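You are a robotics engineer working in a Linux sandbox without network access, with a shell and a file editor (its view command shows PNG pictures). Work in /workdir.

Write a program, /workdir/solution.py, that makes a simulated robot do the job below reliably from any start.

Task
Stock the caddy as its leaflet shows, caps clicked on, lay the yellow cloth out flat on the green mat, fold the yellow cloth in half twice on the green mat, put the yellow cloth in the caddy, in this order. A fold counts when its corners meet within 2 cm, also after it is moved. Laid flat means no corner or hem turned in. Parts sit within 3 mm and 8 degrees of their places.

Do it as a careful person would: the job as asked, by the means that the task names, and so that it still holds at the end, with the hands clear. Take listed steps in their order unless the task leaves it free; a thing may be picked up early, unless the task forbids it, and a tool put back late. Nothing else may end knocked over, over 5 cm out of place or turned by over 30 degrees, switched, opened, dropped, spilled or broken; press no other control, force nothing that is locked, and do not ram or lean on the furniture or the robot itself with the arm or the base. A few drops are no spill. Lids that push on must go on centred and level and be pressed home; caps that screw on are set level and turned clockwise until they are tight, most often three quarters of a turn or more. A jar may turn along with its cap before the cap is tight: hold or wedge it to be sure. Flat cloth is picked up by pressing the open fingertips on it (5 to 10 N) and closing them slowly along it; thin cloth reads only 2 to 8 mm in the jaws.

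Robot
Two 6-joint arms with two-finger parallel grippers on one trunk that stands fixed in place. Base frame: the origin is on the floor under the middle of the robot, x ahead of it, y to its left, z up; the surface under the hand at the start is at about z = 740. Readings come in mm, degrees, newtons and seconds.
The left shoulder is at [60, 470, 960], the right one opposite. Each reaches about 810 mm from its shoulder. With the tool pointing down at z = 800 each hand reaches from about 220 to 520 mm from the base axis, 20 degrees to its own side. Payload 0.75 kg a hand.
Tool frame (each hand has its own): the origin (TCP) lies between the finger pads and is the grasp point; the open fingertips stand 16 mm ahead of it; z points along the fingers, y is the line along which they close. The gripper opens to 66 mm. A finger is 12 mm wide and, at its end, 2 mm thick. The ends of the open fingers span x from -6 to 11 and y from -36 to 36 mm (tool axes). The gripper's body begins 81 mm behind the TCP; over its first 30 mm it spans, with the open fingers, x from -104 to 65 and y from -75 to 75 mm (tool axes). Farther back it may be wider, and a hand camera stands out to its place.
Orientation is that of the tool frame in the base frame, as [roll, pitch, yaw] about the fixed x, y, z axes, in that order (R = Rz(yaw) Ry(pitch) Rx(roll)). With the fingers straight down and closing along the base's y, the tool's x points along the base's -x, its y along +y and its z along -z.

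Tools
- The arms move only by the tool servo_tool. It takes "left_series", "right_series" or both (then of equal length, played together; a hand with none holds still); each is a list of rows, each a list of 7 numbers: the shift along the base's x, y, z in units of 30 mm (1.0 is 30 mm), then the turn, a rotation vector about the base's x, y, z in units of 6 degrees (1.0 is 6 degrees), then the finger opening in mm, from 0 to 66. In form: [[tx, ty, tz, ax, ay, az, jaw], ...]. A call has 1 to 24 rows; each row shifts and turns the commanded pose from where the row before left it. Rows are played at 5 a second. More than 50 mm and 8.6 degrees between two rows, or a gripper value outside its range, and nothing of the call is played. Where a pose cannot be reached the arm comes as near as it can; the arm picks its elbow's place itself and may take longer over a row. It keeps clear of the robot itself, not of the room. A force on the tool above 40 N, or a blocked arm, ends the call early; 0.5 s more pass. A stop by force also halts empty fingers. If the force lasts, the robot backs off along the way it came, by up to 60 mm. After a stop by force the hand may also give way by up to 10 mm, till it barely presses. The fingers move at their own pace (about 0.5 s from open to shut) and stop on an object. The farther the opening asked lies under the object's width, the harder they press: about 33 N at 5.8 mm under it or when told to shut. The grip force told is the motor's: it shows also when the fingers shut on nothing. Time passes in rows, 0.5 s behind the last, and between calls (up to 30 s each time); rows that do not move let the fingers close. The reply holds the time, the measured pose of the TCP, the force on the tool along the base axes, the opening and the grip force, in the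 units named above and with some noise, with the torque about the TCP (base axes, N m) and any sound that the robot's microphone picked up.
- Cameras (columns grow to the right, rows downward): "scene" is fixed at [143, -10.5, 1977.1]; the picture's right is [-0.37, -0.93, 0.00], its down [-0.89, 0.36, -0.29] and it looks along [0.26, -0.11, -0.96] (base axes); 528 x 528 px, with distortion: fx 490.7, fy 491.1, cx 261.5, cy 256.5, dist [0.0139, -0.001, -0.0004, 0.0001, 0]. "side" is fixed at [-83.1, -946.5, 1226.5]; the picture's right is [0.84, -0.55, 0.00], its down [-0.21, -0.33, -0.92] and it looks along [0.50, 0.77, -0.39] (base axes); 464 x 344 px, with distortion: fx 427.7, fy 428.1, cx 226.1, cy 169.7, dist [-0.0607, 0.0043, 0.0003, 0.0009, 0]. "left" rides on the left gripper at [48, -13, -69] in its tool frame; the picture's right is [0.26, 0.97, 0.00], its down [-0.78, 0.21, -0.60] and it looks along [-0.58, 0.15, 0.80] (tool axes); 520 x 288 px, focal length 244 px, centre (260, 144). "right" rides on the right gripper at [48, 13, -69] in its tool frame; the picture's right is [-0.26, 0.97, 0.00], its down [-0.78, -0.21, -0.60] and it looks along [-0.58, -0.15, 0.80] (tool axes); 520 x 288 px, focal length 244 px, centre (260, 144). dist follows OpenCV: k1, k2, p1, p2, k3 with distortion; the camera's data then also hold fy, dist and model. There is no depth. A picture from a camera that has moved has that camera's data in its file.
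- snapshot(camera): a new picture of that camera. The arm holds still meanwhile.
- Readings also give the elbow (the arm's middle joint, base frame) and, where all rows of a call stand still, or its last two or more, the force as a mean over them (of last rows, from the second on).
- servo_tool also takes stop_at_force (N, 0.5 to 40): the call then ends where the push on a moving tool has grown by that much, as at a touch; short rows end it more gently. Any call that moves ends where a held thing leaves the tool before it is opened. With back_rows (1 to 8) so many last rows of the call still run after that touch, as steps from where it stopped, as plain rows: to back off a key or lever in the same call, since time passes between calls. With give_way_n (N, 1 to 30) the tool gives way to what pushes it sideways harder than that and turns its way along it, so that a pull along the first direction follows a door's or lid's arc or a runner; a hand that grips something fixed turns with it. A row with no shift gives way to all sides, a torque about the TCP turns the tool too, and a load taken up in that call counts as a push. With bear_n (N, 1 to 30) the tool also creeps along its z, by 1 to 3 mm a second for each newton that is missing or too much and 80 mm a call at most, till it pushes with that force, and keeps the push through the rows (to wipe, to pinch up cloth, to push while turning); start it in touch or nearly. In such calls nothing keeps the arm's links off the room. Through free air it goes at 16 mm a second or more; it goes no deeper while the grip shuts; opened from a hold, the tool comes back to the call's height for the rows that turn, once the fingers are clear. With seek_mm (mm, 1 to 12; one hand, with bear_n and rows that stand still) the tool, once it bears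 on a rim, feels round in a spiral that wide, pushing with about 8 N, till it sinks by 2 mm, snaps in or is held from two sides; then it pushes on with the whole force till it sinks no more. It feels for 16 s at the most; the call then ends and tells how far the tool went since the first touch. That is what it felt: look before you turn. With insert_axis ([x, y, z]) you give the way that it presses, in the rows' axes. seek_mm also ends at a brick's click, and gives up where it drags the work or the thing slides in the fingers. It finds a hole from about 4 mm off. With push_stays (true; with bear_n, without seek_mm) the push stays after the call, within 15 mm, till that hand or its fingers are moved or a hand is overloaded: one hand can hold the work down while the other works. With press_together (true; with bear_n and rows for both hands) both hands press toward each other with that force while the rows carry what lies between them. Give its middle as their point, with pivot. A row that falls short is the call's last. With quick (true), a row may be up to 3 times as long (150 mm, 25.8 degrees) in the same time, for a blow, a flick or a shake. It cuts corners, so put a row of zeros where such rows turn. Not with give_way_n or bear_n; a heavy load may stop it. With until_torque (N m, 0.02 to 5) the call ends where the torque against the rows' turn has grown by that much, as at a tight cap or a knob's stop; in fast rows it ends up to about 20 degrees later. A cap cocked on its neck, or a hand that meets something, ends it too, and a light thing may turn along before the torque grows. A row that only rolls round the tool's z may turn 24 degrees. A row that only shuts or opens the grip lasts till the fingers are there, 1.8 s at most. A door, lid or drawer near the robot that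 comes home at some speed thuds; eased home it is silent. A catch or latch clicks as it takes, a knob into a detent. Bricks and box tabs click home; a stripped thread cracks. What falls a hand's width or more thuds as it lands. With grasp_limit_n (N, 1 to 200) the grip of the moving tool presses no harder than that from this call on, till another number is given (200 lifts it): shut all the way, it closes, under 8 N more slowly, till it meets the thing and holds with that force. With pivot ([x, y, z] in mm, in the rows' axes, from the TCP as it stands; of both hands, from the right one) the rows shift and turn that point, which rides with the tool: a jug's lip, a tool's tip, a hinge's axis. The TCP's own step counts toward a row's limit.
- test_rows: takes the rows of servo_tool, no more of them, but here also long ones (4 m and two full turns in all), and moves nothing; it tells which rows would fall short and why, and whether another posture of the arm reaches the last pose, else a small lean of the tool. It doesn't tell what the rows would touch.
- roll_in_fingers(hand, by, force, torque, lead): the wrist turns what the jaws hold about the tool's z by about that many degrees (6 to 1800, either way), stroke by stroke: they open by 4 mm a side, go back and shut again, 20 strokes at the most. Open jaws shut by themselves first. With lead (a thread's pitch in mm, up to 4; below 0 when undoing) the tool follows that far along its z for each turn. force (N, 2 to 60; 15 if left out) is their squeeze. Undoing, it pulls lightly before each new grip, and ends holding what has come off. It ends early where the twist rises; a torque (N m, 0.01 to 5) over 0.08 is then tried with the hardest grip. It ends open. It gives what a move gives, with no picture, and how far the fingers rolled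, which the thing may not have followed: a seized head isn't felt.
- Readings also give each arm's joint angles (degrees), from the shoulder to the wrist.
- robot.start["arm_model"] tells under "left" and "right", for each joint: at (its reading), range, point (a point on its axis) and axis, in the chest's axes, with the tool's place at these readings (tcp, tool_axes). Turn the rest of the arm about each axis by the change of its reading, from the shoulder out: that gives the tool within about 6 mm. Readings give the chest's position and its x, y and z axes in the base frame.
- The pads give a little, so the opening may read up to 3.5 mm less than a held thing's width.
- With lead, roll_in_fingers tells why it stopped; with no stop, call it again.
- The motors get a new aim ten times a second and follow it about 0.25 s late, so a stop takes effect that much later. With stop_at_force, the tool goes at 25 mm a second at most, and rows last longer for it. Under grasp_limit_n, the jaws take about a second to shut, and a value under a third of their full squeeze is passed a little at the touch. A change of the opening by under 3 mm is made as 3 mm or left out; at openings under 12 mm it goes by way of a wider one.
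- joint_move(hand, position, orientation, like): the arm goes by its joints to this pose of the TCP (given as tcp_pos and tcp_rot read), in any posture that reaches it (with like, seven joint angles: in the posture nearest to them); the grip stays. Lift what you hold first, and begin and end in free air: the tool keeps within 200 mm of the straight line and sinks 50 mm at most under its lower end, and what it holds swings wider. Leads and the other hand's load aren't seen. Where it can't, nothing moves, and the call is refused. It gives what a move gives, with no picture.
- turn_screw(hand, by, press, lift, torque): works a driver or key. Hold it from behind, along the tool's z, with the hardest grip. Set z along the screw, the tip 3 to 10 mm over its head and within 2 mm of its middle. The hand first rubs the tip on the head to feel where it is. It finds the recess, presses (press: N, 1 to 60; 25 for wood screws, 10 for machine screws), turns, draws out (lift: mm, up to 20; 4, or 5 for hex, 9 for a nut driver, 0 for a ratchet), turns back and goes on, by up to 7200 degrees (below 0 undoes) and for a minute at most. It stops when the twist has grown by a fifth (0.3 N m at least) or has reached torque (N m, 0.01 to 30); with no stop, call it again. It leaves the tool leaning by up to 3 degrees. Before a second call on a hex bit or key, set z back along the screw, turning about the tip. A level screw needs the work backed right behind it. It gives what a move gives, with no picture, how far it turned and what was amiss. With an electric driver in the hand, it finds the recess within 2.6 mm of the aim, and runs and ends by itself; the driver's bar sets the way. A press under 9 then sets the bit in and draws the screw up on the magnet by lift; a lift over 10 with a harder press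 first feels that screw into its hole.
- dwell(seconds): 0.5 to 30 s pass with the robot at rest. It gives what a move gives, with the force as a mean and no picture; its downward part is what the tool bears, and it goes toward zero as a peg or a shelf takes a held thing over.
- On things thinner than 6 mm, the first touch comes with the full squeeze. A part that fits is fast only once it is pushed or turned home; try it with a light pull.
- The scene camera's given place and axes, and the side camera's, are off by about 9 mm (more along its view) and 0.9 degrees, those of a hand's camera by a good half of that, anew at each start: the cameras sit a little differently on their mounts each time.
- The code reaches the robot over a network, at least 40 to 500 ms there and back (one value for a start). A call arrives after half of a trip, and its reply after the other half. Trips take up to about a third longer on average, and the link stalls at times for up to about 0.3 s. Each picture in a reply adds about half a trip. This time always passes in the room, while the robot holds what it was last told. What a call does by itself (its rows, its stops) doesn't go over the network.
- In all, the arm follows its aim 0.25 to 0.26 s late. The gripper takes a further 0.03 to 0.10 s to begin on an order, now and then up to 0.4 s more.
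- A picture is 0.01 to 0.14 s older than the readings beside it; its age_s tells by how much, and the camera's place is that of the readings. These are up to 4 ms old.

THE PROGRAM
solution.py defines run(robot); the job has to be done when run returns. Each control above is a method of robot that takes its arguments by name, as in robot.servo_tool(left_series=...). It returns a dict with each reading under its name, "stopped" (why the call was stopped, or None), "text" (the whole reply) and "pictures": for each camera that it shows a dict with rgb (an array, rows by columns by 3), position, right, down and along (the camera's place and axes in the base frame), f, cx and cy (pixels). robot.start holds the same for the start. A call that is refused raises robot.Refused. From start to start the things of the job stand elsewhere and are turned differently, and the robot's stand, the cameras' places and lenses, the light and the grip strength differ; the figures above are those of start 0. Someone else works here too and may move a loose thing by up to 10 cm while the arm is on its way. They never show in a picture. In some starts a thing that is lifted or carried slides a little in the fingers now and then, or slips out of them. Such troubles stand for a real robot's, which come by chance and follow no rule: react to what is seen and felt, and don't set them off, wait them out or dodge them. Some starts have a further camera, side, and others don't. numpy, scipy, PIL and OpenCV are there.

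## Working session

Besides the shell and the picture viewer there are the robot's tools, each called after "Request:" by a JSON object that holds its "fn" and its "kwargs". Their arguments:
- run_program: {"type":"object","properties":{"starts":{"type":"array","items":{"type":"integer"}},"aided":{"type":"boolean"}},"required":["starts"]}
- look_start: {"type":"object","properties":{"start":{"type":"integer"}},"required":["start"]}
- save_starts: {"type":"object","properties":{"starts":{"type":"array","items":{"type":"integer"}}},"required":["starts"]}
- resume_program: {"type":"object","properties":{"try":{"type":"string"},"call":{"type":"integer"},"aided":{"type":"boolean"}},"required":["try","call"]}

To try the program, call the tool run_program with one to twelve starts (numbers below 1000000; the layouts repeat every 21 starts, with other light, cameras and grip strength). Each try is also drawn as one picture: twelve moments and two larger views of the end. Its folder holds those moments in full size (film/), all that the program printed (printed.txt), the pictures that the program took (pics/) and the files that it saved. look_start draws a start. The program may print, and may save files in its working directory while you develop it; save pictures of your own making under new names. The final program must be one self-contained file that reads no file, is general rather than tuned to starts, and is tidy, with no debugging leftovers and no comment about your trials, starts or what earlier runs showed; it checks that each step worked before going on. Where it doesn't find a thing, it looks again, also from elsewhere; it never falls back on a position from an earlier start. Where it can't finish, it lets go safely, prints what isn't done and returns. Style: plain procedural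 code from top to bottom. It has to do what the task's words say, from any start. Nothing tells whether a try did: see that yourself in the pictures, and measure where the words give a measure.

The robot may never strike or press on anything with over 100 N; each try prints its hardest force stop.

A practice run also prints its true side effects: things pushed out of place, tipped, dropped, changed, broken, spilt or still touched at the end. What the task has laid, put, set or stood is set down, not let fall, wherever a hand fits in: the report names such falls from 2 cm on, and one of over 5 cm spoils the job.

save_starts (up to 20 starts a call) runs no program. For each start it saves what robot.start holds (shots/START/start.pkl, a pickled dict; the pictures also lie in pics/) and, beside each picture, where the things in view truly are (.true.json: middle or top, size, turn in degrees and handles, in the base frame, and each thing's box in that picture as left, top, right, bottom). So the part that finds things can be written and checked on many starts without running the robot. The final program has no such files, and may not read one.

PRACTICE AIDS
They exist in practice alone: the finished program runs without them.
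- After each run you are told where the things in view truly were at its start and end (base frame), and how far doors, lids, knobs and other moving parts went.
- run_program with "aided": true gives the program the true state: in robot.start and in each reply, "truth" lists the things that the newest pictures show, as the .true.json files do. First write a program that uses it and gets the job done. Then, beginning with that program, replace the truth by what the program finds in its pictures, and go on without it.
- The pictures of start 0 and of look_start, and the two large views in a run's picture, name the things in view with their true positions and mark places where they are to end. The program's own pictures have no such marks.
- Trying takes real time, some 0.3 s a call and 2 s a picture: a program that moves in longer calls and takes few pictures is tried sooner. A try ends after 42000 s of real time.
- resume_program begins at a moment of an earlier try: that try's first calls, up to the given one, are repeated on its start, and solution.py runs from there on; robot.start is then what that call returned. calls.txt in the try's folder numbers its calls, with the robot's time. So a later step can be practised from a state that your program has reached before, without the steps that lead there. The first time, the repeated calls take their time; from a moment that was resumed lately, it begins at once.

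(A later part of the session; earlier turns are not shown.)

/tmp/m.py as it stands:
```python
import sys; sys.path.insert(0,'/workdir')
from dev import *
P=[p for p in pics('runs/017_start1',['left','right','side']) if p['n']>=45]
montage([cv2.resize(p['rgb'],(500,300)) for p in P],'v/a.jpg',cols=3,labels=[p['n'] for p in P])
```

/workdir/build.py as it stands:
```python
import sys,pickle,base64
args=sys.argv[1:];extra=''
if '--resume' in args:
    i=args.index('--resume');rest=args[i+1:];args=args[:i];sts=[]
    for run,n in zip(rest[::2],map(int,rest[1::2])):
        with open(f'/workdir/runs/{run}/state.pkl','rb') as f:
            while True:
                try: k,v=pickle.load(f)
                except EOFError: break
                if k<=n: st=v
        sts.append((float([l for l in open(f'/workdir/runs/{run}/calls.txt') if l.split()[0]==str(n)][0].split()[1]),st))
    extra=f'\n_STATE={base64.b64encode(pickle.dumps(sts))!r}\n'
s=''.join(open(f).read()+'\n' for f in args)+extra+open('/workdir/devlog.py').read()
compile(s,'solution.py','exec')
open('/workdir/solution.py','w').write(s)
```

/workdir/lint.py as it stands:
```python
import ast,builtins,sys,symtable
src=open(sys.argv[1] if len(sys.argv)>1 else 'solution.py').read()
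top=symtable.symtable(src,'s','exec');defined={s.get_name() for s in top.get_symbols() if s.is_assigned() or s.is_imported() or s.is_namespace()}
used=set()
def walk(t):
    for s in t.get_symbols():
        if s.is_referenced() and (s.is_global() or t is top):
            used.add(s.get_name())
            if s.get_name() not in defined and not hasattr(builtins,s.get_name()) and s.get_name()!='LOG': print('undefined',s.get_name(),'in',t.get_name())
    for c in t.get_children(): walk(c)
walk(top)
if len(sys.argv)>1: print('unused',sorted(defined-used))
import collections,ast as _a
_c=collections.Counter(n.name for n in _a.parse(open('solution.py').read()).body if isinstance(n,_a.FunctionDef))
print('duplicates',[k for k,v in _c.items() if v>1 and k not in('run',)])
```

```bash
cd /workdir && ls && wc -l src/*.py && cat b.sh
```

```text
b.sh
build.py
cal1.pkl
cal1.py
cal2.py
cal3.py
cq.py
cs.py
cv.py
dev.py
devlog.py
e1.py
e2.py
e3.py
e4.py
ed.py
err.txt
exp
fing.py
fing2.py
flat.pkl
fz.py
kc.py
kz.py
lint.py
lv.py
m2.py
mkcal.py
mont.py
ms.py
nf.py
offl.py
ov.py
pads.pkl
pics
pol.py
reg.py
replay.py
rs.py
runs
sh.py
shots
solution.py
src
src_050
src_053
src_059
start0
surveys.pkl
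t1.py
t10.py
t11.py
t12.py
t13.py
t14.py
t15.py
t16.py
t17.py
t18.py
t19.py
t2.py
t20.py
t21.py
t22.py
t23.py
t24.py
t25.py
t26.py
t27.py
t28.py
t29.py
t3.py
t30.py
t31.py
t32.py
t33.py
t34.py
t4.py
t40.py
t41.py
t42.py
t43.py
t44.py
t45.py
t46.py
t47.py
t48.py
t49.py
t5.py
t50.py
t51.py
t52.py
t53.py
t54.py
t55.py
t56.py
t57.py
t58.py
t59.py
t6.py
t60.py
t61.py
t62.py
t63.py
t64.py
t65.py
t66.py
t67.py
t68.py
t69.py
t7.py
t70.py
t71.py
t72.py
t73.py
t74.py
t75.py
t76.py
t77.py
t78.py
t79.py
t8.py
t80.py
t81.py
t9.py
two.sh
v
v.sh
   275 src/calib.py
    96 src/cam.py
   342 src/cloth.py
   493 src/fold.py
   105 src/kin.py
    40 src/main.py
   175 src/motion.py
   205 src/parts.py
   499 src/stock.py
    45 src/survey.py
  2275 total
#!/bin/sh
# b.sh exp/x.py : library + experiment -> solution.py
cd /workdir; L=""; for m in kin cam motion calib survey parts stock cloth fold main; do [ -f src/$m.py ] && L="$L src/$m.py"; done
python3 build.py $L "$@"
python3 lint.py
```

```bash
cd /workdir && cat src/cloth.py
```

```text
# ---------------------------------------------------------------- seeing the cloth

SIDE = 294.0
CELL = 1.5
LEFTWARD = {"left": 1, "right": -1}
HEAPED, FLAT = (2, 12, 24, 36), (2,)  # the heights at which the cloth is looked for


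def learn_scene():
    """Puts the scene camera right on the caddy, and finds the mat's front edge with it."""
    raw = look("scene")
    fits = [fitted_to_caddy(view, (6, 4, 2.5)) for view in aimed_at_caddy(raw, 2.5, 3)]
    view = max(fits, key=lambda fit: len(fit[1][0]))[0]
    S["model"]["scene"] = np.r_[turn_vector(raw["R"].T @ view["R"]), raw["R"].T @ (view["t"] - raw["t"])]
    learn_colour_cast("scene", [view])
    xs, ys = S["caddy"][0] + np.arange(-330, -140), S["caddy"][1] + np.arange(-100, 400, 20)
    places = np.dstack([*np.meshgrid(xs, ys), np.full((len(ys), len(xs)), TABLE)])
    mat = ndimage.minimum_filter1d(sample(mat_colour(view), project(view, places)) > 0.5, 9)
    S["front"] = np.percentile([xs[row.argmax()] - 4 for row in mat if row.any()], 30)
    dbg("scene", S["model"]["scene"], [len(f[1][0]) for f in fits], S["front"], S["caddy"])


def on_mat(depth, aside):
    """The place on the mat so far behind its front edge and so far left of the caddy's middle."""
    return np.array([S["front"] + depth, S["caddy"][1] + aside, TABLE])


def cloth_chart(views, middle, heights, reach=330):
    """The table seen from above round a place: which cells hold the cloth, and where the first cell lies.

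    A cell holds it if, at one of the heights, no view shows the mat there and one shows cloth; two must higher up."""
    steps = np.arange(-reach, reach, CELL)
    places = np.dstack([*np.meshgrid(middle[0] + steps, middle[1] + steps), np.full((len(steps),) * 2, TABLE)])
    maps = [np.dstack([(1 + colour_map(view, colour)) * view["free"] for colour in ("cloth", "mat")]).astype(np.float32)
            for view in views]
    cloth = 0
    for height in heights:
        seen = np.sort([cv2.remap(both, project(view, places + height * UP).astype(np.float32), None, cv2.INTER_LINEAR) - 1
                        for view, both in zip(views, maps)], 0)[-2:]
        agreed = seen[-1 if height == heights[0] else 0, ..., 0]
        cloth = np.maximum(cloth, np.minimum(agreed, 1 - seen[-1, ..., 1]))
    labels, count = ndimage.label(ndimage.binary_closing((cloth > 0.35) & (places[..., 0] > S["front"]), iterations=2))
    largest = 1 + np.argmax(np.bincount(labels.ravel(), minlength=2)[1:])
    return ndimage.binary_fill_holes(labels == largest), places[0, 0]


def depth_map(chart):
    """A function that tells how far points lie inside the cloth's outline."""
    depth = CELL * (ndimage.distance_transform_edt(chart[0]) - ndimage.distance_transform_edt(~chart[0]))
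    return lambda points: sample(depth, (points - chart[1])[..., :2] / CELL, -99.0)


def area_of(chart):
    """The cloth's outline as a share of its whole area."""
    return chart[0].sum() * (CELL / SIDE)**2


def middle_of(chart):
    return chart[1] + CELL * at(ndimage.center_of_mass(chart[0])[::-1], 0)


def outline_of(chart):
    """Points 2 mm apart round the cloth, anticlockwise."""
    contour = max(cv2.findContours(chart[0].astype(np.uint8), cv2.RETR_EXTERNAL, cv2.CHAIN_APPROX_NONE)[0], key=len)
    points = chart[1] + CELL * np.c_[ndimage.gaussian_filter1d(contour[::-1, 0] + 0.0, 1, axis=0, mode="wrap"), np.zeros(len(contour))]
    way = np.r_[0, np.cumsum(np.linalg.norm(np.diff(points, axis=0), axis=1))]
    return np.column_stack([np.interp(np.arange(0, way[-1], 2), way, column) for column in points.T])


def tips_of(outline):
    """The outline's points that stick out: index, and how unlike a clean corner each is."""
    def arms(reach):
        return [(np.roll(outline, k, 0) - outline) / np.linalg.norm(np.roll(outline, k, 0) - outline, axis=1)[:, None]
                for k in (-reach, reach)]

    angles = [np.degrees(np.arctan2(np.cross(a, b)[:, 2], (a * b).sum(1))) % 360 for a, b in map(arms, (7, 14, 26))]
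    sharpness = (angles[0] + angles[1]) / 2
    found = np.flatnonzero((sharpness == ndimage.minimum_filter1d(sharpness, 25, mode="wrap")) & (sharpness < 166))
    return [(i, np.mean([max(angle[i] - 97, 0.6 * (87 - angle[i]), 0) for angle in angles])) for i in found]


def rectangle_of(outline):
    """The corners, anticlockwise, of the four straight sides that fit an outline, and how far each lies off it."""
    corners = np.c_[cv2.boxPoints(cv2.minAreaRect(outline[:, :2].astype(np.float32))), np.full(4, TABLE)]
    corners = corners[np.argsort([heading(corner - corners.mean(0)) for corner in corners])]
    for width in (25, 8):
        lines = []
        for a, b in zip(corners, np.roll(corners, -1, 0)):
            share, off = (outline - a) @ (b - a) / np.sum((b - a)**2), np.cross(unit(b - a), outline - a)[:, 2]
            near = (np.abs(share - 0.5) < 0.44) & (np.abs(off) < width)
            slope, start = np.polyfit(share[near], off[near], 1) if near.sum() > 15 else (0, 0)
            ends = [[*(end + by * np.cross(UP, unit(b - a)))[:2], 1] for end, by in ((a, start), (b, start + slope))]
            lines.append(np.cross(*ends))
        meets = np.cross(np.roll(lines, 1, 0), lines)
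        corners = np.c_[meets[:, :2] / meets[:, 2:], np.full(4, TABLE)]
    rim = np.vstack([np.linspace(a, b, 60, endpoint=False) for a, b in zip(corners, np.roll(corners, -1, 0))])
    gaps = np.linalg.norm(rim[:, None] - outline, axis=2)
    return corners, max(gaps.min(1).max(), gaps.min(0).max())


def sides_of(corners):
    return np.linalg.norm(np.roll(corners, -1, 0) - corners, axis=1)


def overlook(hand, middle):
    """The cost and pose for a hand's camera to have the whole cloth in view between the fingers, from its own side."""
    camera, options = camera_in_tool(hand), []
    for azimuth in range(26, 111, 14):
        for lean in range(-8, 21, 7):
            for distance in (400, 450, 500):
                R = tool_frame(-azimuth * LEFTWARD[hand], lean)
                aim = middle - R @ [30, 24 * LEFTWARD[hand], 0]
                pose = pose_with(camera["t"] + distance * camera["R"][:, 2], aim, R)
                options.append((strain(hand, pose) + abs(azimuth - 82) / 5 + abs(lean) / 3 + abs(distance - 480) / 12, pose))
    return min(options, key=lambda option: option[0])


def find_cloth():
    """Looks at the cloth with the scene camera and the hands' cameras. Returns the views and its middle."""
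    swing(PARKED, OPEN)
    views = [look("scene")]
    for search in (None, on_mat(200, 300), on_mat(200, 560), on_mat(170, 0)):
        if search is not None:
            hand = "left" if search[1] > S["caddy"][1] + 100 else "right"
            views.append(look_from(hand, overlook(hand, search)[1]))
        chart = cloth_chart(views, on_mat(250, 270), (10,), 520)
        if area_of(chart) > 0.05:
            break
    else:
        raise Stuck("the cloth is nowhere to be seen")
    middle = middle_of(chart)
    for _ in range(2):
        options = {hand: overlook(hand, middle) for hand in HANDS}
        hands = [hand for hand in HANDS if options[hand][0] < 150]
        swing({hand: options[hand][1] if hand in hands else PARKED[hand] for hand in HANDS}, OPEN)
        views += [look(hand) for hand in hands]
        aimed, middle = middle, middle_of(cloth_chart(views, middle, (10,)))
        if np.linalg.norm(middle - aimed) < 14:
            break
    return views, middle


def shows_cloth(places):
    """The share of these places at which the scene camera sees the cloth."""
    view = look("scene")
    return sample(colour_map(view, "cloth"), project(view, places)).mean()


def has_moved(views, middle, hands):
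    """True if these hands' cameras now see bare mat where the views showed the cloth."""
    before = ndimage.binary_erosion(cloth_chart(views, middle, HEAPED)[0], iterations=7)
    now = cloth_chart(views + [look(hand) for hand in hands], middle, HEAPED)[0]
    dbg("lost", round((before & ~now).sum() * CELL**2))
    return (before & ~now).sum() * CELL**2 > 400


# ---------------------------------------------------------------- handling the cloth

FINGERTIP = np.array([5.0, 0, TIP])
PINCH_OPENING = 50.0
SHUT = 1.0  # the opening asked for on cloth: a harder squeeze would crease it
GRIPPER, SHUT_GRIPPER = (np.vstack(gripper_pieces(opening)) for opening in (PINCH_OPENING, 9))
LEVEL_HOLD = {hand: tool_frame(-87 * side, 6) for hand, side in LEFTWARD.items()}  # for an edge held from left to right


def tip_pose(place, azimuth, lean):
    """The pose that puts the lowest part of the fingers' ends at a place."""
    return pose_with(FINGERTIP + [np.clip(lean / 3, -5, 5), 0, 0], place, tool_frame(azimuth, lean))


def tip_of(hand):
    p, R = tool_pose(hand)
    return p + R @ FINGERTIP


def holds(hand):
    return SHUT + 0.6 < reading(hand, "gripper_width") < 25


def effort(hand, pose, gripper=GRIPPER):
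    """How awkward a pose is for an arm, and how near the stocked caddy: 0 when easy, over 100 when out of the question."""
    cost = strain(hand, pose) + 6 * max(0, joints_at(hand, pose)[1] - 63)
    return cost if cost > 100 else cost + 12 * max(0, 10 - clearance(gripper @ pose[1].T + pose[0]))


def stance(hand, places, azimuth, gripper=SHUT_GRIPPER):
    """How awkward it is to have the fingertips at these places with this azimuth, and the best lean for it."""
    return min((lean / 4 + max(effort(hand, tip_pose(place, azimuth, lean), gripper) for place in places), lean)
               for lean in range(0, 41, 5))


def peer_at(target, wanted):
    """A close look at a place, as nearly along a direction as an arm can manage; None if neither can."""
    options = []
    for hand, azimuth, lean, distance in product(HANDS, range(-150, 151, 15), range(-35, 26, 10), (200, 250, 310)):
        camera, R = camera_in_tool(hand), tool_frame(azimuth, lean)
        pose = pose_with(camera["t"] + distance * camera["R"][:, 2], target, R)
        options.append((70 * np.linalg.norm(R @ camera["R"][:, 2] - unit(wanted)) + distance / 8 + strain(hand, pose), hand, pose))
    cost, hand, pose = min(((cost + effort(hand, pose), hand, pose) for cost, hand, pose in sorted(options, key=lambda o: o[0])[:60]),
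                           key=lambda option: option[0])
    dbg("  peer", hand, round(cost), pose[0].round(), (pose[1] @ camera_in_tool(hand)["R"][:, 2]).round(1), round(np.linalg.norm(pose[0] - target)))
    if cost > 200:
        return None
    swing({other: PARKED[other] for other in HANDS if other != hand})
    swing({hand: carried_up(hand, pose)}, OPEN)
    go(hand, pose, rest=1)
    view = look(hand)
    go(hand, carried_up(hand, pose))
    return view


def carried_up(hand, pose):
    return at(pose[0], max(pose[0][2], 900)), pose[1]


def keep_apart(poses):
    """True if the two grippers keep clear of each other at these poses."""
    clouds = [GRIPPER[::3] @ R.T + p for p, R in poses.values()]
    return np.linalg.norm(clouds[0][:, None] - clouds[1], axis=2).min() > 45


def hover(poses, opening):
    return swing({hand: shifted(pose, 110 * UP) for hand, pose in poses.items()}, opening)


def touch_down(poses, force):
    """Brings the fingertips down on the cloth and has them bear on it. False if something was in the way."""
    return all(follow({hand: [shifted(pose, height * UP)] for hand, pose in poses.items()}, step=26)
               for height in (28, 10, 1)) and press(poses, force)


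def lift_off(hands, by=110):
    follow({hand: [shifted(tool_pose(hand), by * UP)] for hand in hands}, step=30)


def close_on_cloth(hands):
    """Closes the fingers slowly and gently. True if all these hands then hold something."""
    jaws = np.arange(SHUT, max(S["jaw"][hand] for hand in hands) - 3, 4)[::-1]
    send({hand: np.array([[*(-0.004 * UP), 0, 0, 0, jaw] for jaw in jaws]) for hand in hands}, grasp_limit_n=12)
    still(hands, [SHUT] * 2)
    dbg("pinch", [(h, tip_of(h), reading(h, "gripper_width")) for h in hands])
    return all(holds(hand) for hand in hands)


def pinch(poses, force=7):
    """Presses the open fingertips on the cloth at these poses and closes them along it. True if all hold it."""
    return touch_down(poses, force) and close_on_cloth(poses)


def shift_with_fingers(hand, shift, jaws, **options):
    """Shifts the tool evenly, keeping its push, while the fingers go through these openings."""
    pose, q = tool_pose(hand), true_joints(hand)
    shares = np.linspace(0, 1, len(jaws) + 1)[1:]
    rows = rows_for(hand, [joints_at(hand, shifted(pose, share * shift), q) for share in shares], S["push"][hand])
    rows[:, 6], S["jaw"][hand] = jaws, jaws[-1]
    send({hand: rows}, **options)


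def let_go(hands, opening=34, rise=110):
    """Opens the fingers and draws them back along their own line."""
    still(hands, np.linspace(12, opening, 4))
    follow({hand: [shifted(tool_pose(hand), -25 * tool_pose(hand)[1][:, 2])] for hand in hands}, step=14)
    lift_off(hands, rise)


def slide(strokes, force=6):
    """Presses shut fingertips on the cloth and draws it along. A stroke is a list of places for a hand."""
    starts = {}
    for hand, stroke in strokes.items():
        (cost, lean), azimuth = min((stance(hand, stroke, radial(hand, stroke[0]) + by), radial(hand, stroke[0]) + by)
                                    for by in (0, 25, -25, 50, -50))
        if cost < 150:
            starts[hand] = tip_pose(stroke[0], azimuth, lean)
    if starts and hover(starts, 0):
        if touch_down(starts, force):
            follow({hand: [shifted(tool_pose(hand), place - strokes[hand][0]) for place in strokes[hand][1:]] for hand in starts},
                   step=8, push=-force * UP)
            dbg("slid", [(h, tip_of(h) - strokes[h][-1]) for h in starts])
        lift_off(starts)


def held_line():
    """The middle of the line between both hands' fingertips, the yaw square to it, and half its length."""
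    left, right = tip_of("left"), tip_of("right")
    return (left + right) / 2, wrap(heading(left - right) - 90), np.linalg.norm(left - right) / 2


def stretch():
    """Draws the hands apart until the cloth between them holds them back."""
    for step in range(16):
        _, yaw, before = held_line()
        done = follow({hand: [shifted(tool_pose(hand), 7 * side * towards(yaw + 90))] for hand, side in LEFTWARD.items()})
        half = held_line()[2]
        if not done or step and half - before < 4.5 or half > 0.62 * SIDE:
            break
    dbg("stretched", step, round(2 * half))


def carried(hand, place, R):
    """A pose with the fingertips at a place, tipped away from the shoulder as far as the arm's reach asks."""
    across = np.cross(towards(radial(hand, place)), UP)
    for by in range(0, 60, 2):
        pose = pose_with(FINGERTIP, place, turn(by * across) @ R)
        if wrist_span(hand, pose) < 578:
            break
    return pose


def line_poses(middle, yaw, half, frames=LEVEL_HOLD):
    """Poses for both hands at the ends of a line (its middle, the yaw square to it, half its length), tipped clear of each other."""
    for by in range(0, 46, 3):
        poses = {hand: carried(hand, middle + side * half * towards(yaw + 90), turn(-side * by * towards(yaw)) @ frames[hand])
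                 for hand, side in LEFTWARD.items()}
        if keep_apart(poses):
            break
    return poses


def carry(stations, step=28):
    """Leads both hands through stations, each of which has a pose for either."""
    return follow({hand: [station[hand] for station in stations] for hand in HANDS}, step=step)


def trail(end, direction, length, tilt=0, run_up=0):
    """The way, with the fingers' tilt, that lays down what hangs so far from the fingertips and ends at a place.

    Over the run-up only the hem touches and is drawn along."""
    return [(end - back * direction + height * UP, share * tilt) for back, height, share in (
        (1.1 * length + run_up, length + 25, 0), (1.08 * length + run_up, length, 0), (0.88 * length, 0.82 * length, 0.3),
        (0.45 * length, 0.34 * length + 8, 0.8), (0.18 * length, 0.1 * length + 16, 1), (0, 20, 1))]


def set_down(hands):
    """Lowers whatever these hands hold of the cloth onto the mat, and lets go."""
    for hand in hands:
        if holds(hand):
            (_, R), tip, goal = tool_pose(hand), tip_of(hand), on_mat(150, 280 + 70 * LEFTWARD[hand])
            if tip[2] > TABLE + 30:
                go(hand, *[carried(hand, at(goal, z), tool_frame(radial(hand, goal), 0)) for z in (max(tip[2], TABLE + 150), TABLE + 35)], step=28)
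        let_go([hand])
        swing({hand: PARKED[hand]}, OPEN)
```

```bash
cd /workdir && cat src/fold.py | head -260
```

```text
# ---------------------------------------------------------------- spreading the cloth

TOP_OPENING = 46.0


def top_grips(hand, depth, tip, margin):
    """Pinches near a tip with both fingers well on the cloth, which take its top layer: cost, azimuth and pose of each."""
    places, grips = tip + grid(*[np.arange(-99, 100, 3)] * 2, 0), []
    for azimuth in radial(hand, tip) + np.arange(-120, 121, 15):
        ends = [side * TOP_OPENING / 2 * towards(azimuth + 90) for side in (-1, 1)]
        costs = np.linalg.norm(places - tip, axis=1) + sum(4 * np.maximum(0, margin - depth(places + end)) for end in ends)
        for lean in range(0, 41, 10):
            pose = tip_pose(places[costs.argmin()], azimuth, lean)
            grips.append((effort(hand, pose) + lean / 4 + (costs.min() - 45) / 3, azimuth, pose))
    return [grip for grip in grips if grip[0] < 100]


def tip_costs(outline, avoided):
    """The outline's tips: index, cost, and how nearly each lies at a place that is to be avoided (0 to 1)."""
    return [(i, cost + 25 * (outline[i, 0] < S["front"] + 6),
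             max((ramp(np.linalg.norm((outline[i] - place)[:2]), 105, 75) for place in avoided), default=0))
            for i, cost in tips_of(outline)]


def likely_hems(outline, area, avoided):
    """Pairs of tips, the likeliest ends of a hem first: cost and both indices.

    On a cloth that is nearly open, a short side is a hem with a fold across it, and holding that would keep the fold."""
    tips, pairs, per_mm_short = tip_costs(outline, avoided), [], 0.15 + 0.65 * ramp(area, 0.62, 0.72)
    for a, cost_a, stale_a in tips:
        for b, cost_b, stale_b in tips:
            line = outline[b] - outline[a]
            length = np.linalg.norm(line)
            if 165 < length < SIDE + 18:
                off = np.cross(np.roll(outline, -a, 0)[:(b - a) % len(outline)] - outline[a], line)[:, 2] / length
                unlike_hem = min(0.7 * off.max() - 0.15 * off.min(), 60) + per_mm_short * abs(SIDE - length)
                (least, corner), (most, _) = sorted([(cost_a, a), (cost_b, b)])
                halving = unit(outline[corner - 20] + outline[(corner + 20) % len(outline)] - 2 * outline[corner])
                diagonal = ramp(abs(halving @ line) / length, 0.88, 0.96) * ramp(least, 35, 20)
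                pairs.append((unlike_hem + 1.4 * least + 0.6 * most + 40 * diagonal
                              + 60 * stale_a * stale_b + 14 * (stale_a + stale_b), a, b))
    return sorted(pairs)


def best_pair(chart, avoided, margin):
    """Poses for both hands at the likeliest ends of a hem that they can reach, or None."""
    outline, depth, known, lowest, best = outline_of(chart), depth_map(chart), {}, 260, None
    for cost, *ends in likely_hems(outline, area_of(chart), avoided)[:10]:
        for left, right in (ends, ends[::-1]):
            along = unit(outline[right] - outline[left])
            if cost < lowest and along[1] < 0.35:
                options = []
                for (hand, side), i in zip(LEFTWARD.items(), (left, right)):
                    if (hand, i) not in known:
                        known[hand, i] = top_grips(hand, depth, outline[i], margin)
                    options.append([(grip_cost + abs(wrap(azimuth - heading(side * along))) / 6, pose)
                                    for grip_cost, azimuth, pose in known[hand, i]])
                choices = [(cost + 0.4 * (a[0] + b[0]), {"left": a[1], "right": b[1]}) for a in options[0] for b in options[1]]
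                lowest, best = next((choice for choice in sorted(choices, key=lambda choice: choice[0])
                                     if choice[0] < lowest and keep_apart(choice[1])), (lowest, best))
    dbg("  hem", round(lowest), best is not None)
    return best


def best_tip(chart, avoided):
    """The pose for the one hand that best takes a tip of the cloth."""
    outline, depth = outline_of(chart), depth_map(chart)
    options = [(cost + 30 * stale + 0.7 * grip_cost + 60 * (hand == "right"), {hand: pose})
               for i, cost, stale in tip_costs(outline, avoided) for hand in HANDS
               for grip_cost, _, pose in top_grips(hand, depth, outline[i], 18)]
    if not options:
        raise Stuck("the cloth lies out of reach")
    return min(options, key=lambda option: option[0])[1]


def take_tips(poses):
    """Pinches the cloth at these poses, once more with a hand that has missed it. True if all hold it."""
    if not touch_down(poses, 6):
        return False
    close_on_cloth(poses)
    for hand, pose in poses.items():
        if not holds(hand):
            let_go([hand], TOP_OPENING + 8, 5)
            pinch({hand: pose}, 8)
    return all(holds(hand) for hand in poses)


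def trail_out(hand):
    """Lifts the cloth by the tip that one hand holds and trails it out on the mat beside the caddy."""
    tip, R = tip_of(hand), tool_pose(hand)[1]
    start = on_mat(112, max(165, -80 - S["caddy"][1]))
    if hand == "left":
        path = [place for place, _ in trail(start + 352 * towards(81), towards(81), 320)]
    else:
        path = [start + [60, 30, 220], start + [30, 90, 35]]
    poses = [carried(hand, place, tool_frame(radial(hand, place), 0)) for place in path]
    return go(hand, carried(hand, tip + 70 * UP, R), carried(hand, at(tip, TABLE + 220), R), *poses, step=32) and holds(hand)


def laying_way(direction, half):
    """The stations that lay the cloth out along a direction, within reach and clear of the stocked caddy, or None.

    They end with a short step back, lest the strip of cloth beyond the pinches be dragged under."""
    for aside in int(max(281, 146 + half)) + np.arange(0, 40, 8):
        end = on_mat(305 if direction[0] > 0 else 80, aside)
        path = [place for place, _ in trail(end, direction, 250)[:4]] + [
            end - back * direction + height * UP for back, height in ((45, 56), (0, 45), (10, 18), (14, 5))]
        way = [line_poses(place, 0, half) for place in path]
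        p, R = way[-1]["right"]
        if R[2, 2] < -0.68 and clearance(GRIPPER @ R.T + p) > 11:
            return way
    return None


def undo_pinches(direction):
    """Opens the fingers while they press on the cloth and move on, which draws the pinched pleats flat again."""
    follow({hand: [(tool_pose(hand)[0] + (TABLE + 2 - tip_of(hand)[2]) * UP, tool_pose(hand)[1])] for hand in HANDS})
    press(HANDS, 3)
    look('left'); look('scene'); report('pressed')  # dev
    follow({hand: [shifted(tool_pose(hand), 36 * direction)] for hand in HANDS}, 10, dict.fromkeys(HANDS, TOP_OPENING), 1, -3 * UP)
    look('left'); look('scene'); report('opened'); dbg('  tips',tip_of('left'),tip_of('right'))  # dev
    lift_off(HANDS)


def lay_out(middle, turn_over):
    """Lifts the cloth with both hands and lays it out, the held edge first. Returns the way it went, or None."""
    line, yaw, half = held_line()
    away, shift, stations = ((line - middle) @ towards(yaw) > 0) != turn_over, on_mat(175, 285) - line, []
    for share in np.linspace(0, 1, 6):
        frames = {hand: blend(tool_pose(hand), (line, LEVEL_HOLD[hand]), share)[1] for hand in HANDS}
        stations.append(line_poses(line + share * shift + (60 + 270 * share**0.5) * UP, yaw * (1 - share), half, frames))
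    if not carry(stations):
        return None
    stretch()
    half = held_line()[2]
    direction = towards(0 if away and half < SIDE / 2 and laying_way(towards(0), half) else 180)
    way = laying_way(direction, half)
    dbg("  lay", direction[0].round(), "over" if turn_over else "", away)
    return direction if way and carry(way, 26) and all(holds(hand) for hand in HANDS) else None


def smooth(corners, direction):
    """Draws the cloth against a direction by the two corners on that side, which pulls out the hem opposite."""
    pair = sorted(sorted(corners, key=lambda corner: corner @ direction)[:2], key=lambda corner: -corner[1])
    across, strokes = unit(pair[0] - pair[1]), {}
    length = 55 if direction[0] < 0 else np.clip(corners[:, 0].min() - S["front"], 20, 55)
    for (hand, side), corner in zip(LEFTWARD.items(), pair):
        start = corner + 24 * direction - 22 * side * across
        strokes[hand] = start, start - length * direction + 10 * side * across
    slide(strokes)


def corner_tips(outline, corners):
    """The outline's points that stick out farthest towards the corners, and how far each falls short of the others."""
    tips = outline[np.argmax(outline @ (corners - corners.mean(0)).T, 0)]
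    spans = np.linalg.norm(tips[:, None] - tips, axis=2).sum(1)
    return tips, np.maximum((np.median(spans) - spans) / 1.7, np.linalg.norm(corners - tips, axis=1))


def blunt_end(outline, corner, middle):
    """The outline's point nearest to where a corner should be, and the direction from there into the cloth."""
    edge = outline[np.linalg.norm(outline - corner, axis=1).argmin()]
    return edge, unit(edge - corner + 10 * unit(middle - corner))


def rub_corner(outline, corner, middle):
    """Rubs a blunt corner inwards, which rolls out what is tucked under it, and then outwards."""
    edge, inward = blunt_end(outline, corner, middle)
    stroke = [edge + by * inward for by in (11, 2 * np.linalg.norm(edge - corner) + 28, 2)]
    dbg("  rub", corner.round(), np.linalg.norm(edge - corner).round(), edge.round())
    slide({min(HANDS, key=lambda hand: stance(hand, stroke, radial(hand, edge))): stroke}, 4)


def iron_corner(outline, corner, middle):
    """Brushes a curled corner outwards and presses it flat, with a fingertip on either side of its crease."""
    edge, inward = blunt_end(outline, corner, middle)
    gap = np.linalg.norm(edge - corner)
    crease = corner + max(gap, 12) * inward
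    run_up, height = (2 * gap + 6, 5) if gap > 9 else (20, 10)
    (cost, lean), azimuth, hand = min(
        (np.add(stance(hand, [crease, crease + run_up * inward], heading(inward) + side + by), [abs(by) / 3, 0]).tolist(),
         heading(inward) + side + by, hand) for hand in HANDS for side in (-90, 90) for by in (0, -20, 20, -42, 42))
    pose = tip_pose(crease, azimuth, lean)
    dbg("  iron", hand, round(cost), lean, round(azimuth), corner.round(), round(gap, 1))
    if cost < 110 and hover({hand: shifted(pose, run_up * inward)}, 9):
        if (go(hand, *[shifted(pose, run_up * inward + z * UP) for z in (30, height)], step=26)
                and go(hand, shifted(pose, 3.5 * UP), shifted(pose, UP), step=8)):
            press([hand], 8)
        lift_off([hand])
        swing({hand: PARKED[hand]}, OPEN)


def lift_and_lay(views, middle, chart, avoided, one_handed, turn_over):
    """Takes the cloth by a hem, or else by one tip, and lays it down more open.

    Returns the places to keep off next time, and the direction in which it was laid if both hands did so."""
    poses = not one_handed and best_pair(chart, avoided, 12 if area_of(chart) > 0.56 else 16) or best_tip(chart, avoided)
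    dbg("  grips", [(h, (p + R @ FINGERTIP).round()[:2], round(heading(np.cross(R[:, 1], UP)))) for h, (p, R) in poses.items()])
    swing({hand: PARKED[hand] for hand in HANDS if hand not in poses})
    if not hover(poses, TOP_OPENING):
        return avoided + [pose[0] for pose in poses.values()], None
    if has_moved(views, middle, poses):
        return [], None
    if not take_tips(poses):
        missed = [pose[0] for hand, pose in poses.items() if not holds(hand)]
        let_go(poses)
        return avoided + missed, None
    direction = lay_out(middle, turn_over) if len(poses) == 2 else None
    if direction is None and not (len(poses) == 1 and trail_out(*poses)):
        dbg("fold: dropped", [reading(h, "gripper_width") for h in HANDS])
        set_down(poses)
        return [], None
    held = [tip_of(hand) for hand in poses]
    if direction is None:
        let_go(poses)
    else:
        undo_pinches(direction)
    return held, direction


def out_of_square(corners):
    return abs(np.linalg.norm(corners[0] - corners[2]) - np.linalg.norm(corners[1] - corners[3]))


def over_caddy(place):
    return (np.abs(to_caddy(place)[:2]) < CADDY_HIGH[:2] + 10).all()


def take_out_of_caddy(middle, attempt):
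    """Pinches the cloth where it lies in the caddy, at another place with each attempt, and puts it back on the mat."""
    place = to_caddy(middle) + 60 * towards(90 + 137 * attempt)
    place = from_caddy(TRAY_MIDDLE + np.clip(place - TRAY_MIDDLE, -45, 45) * [1, 1, 0]) + 8 * UP
    poses = {"right": tip_pose(place, S["caddy"][2], 10)}
    swing({"left": PARKED["left"]})
    if hover(poses, OPEN) and pinch(poses, 10):
        go("right", shifted(tool_pose("right"), 230 * UP))
        trail_out("right")
    set_down(poses)


def spread_cloth():
    """Lays the cloth out flat. Returns its corners, with the views that show them.

    The cloth keeps its creases. A corner that is creased under comes open only once the cloth lies the other way up."""
    avoided, direction, done, misses, near_misses = S.pop("spine", []), None, [], 0, 0
    for attempt in range(100):
        views, middle = find_cloth()
        chart = cloth_chart(views, middle, FLAT)
        area, outline = area_of(chart), outline_of(chart)
        corners, flaw = rectangle_of(outline)
        tips, gaps = corner_tips(outline, corners)
        shortfall, leeway = SIDE - sides_of(corners).min(), np.interp(near_misses, (0, 10, 40, 60), (0, 1, 2, 10))
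        report("see %d" % attempt); dbg("  area", round(area, 2), "flaw", round(flaw, 1), sides_of(corners).round(), sides_of(tips).min().round(), gaps.round())
        square = shortfall < 9 + leeway and out_of_square(corners) < 20 + leeway and np.abs(middle - on_mat(185, 285)).max() < 75
        sharp = sides_of(tips).min() > SIDE - 11 - leeway and max(flaw, gaps.max()) < 7.5 + leeway
        if square and sharp and done[-1:] == ["iron"]:
            return corners, views
        if LOG.t > S["until"]: break  # dev
        near_misses += area > 0.94
```

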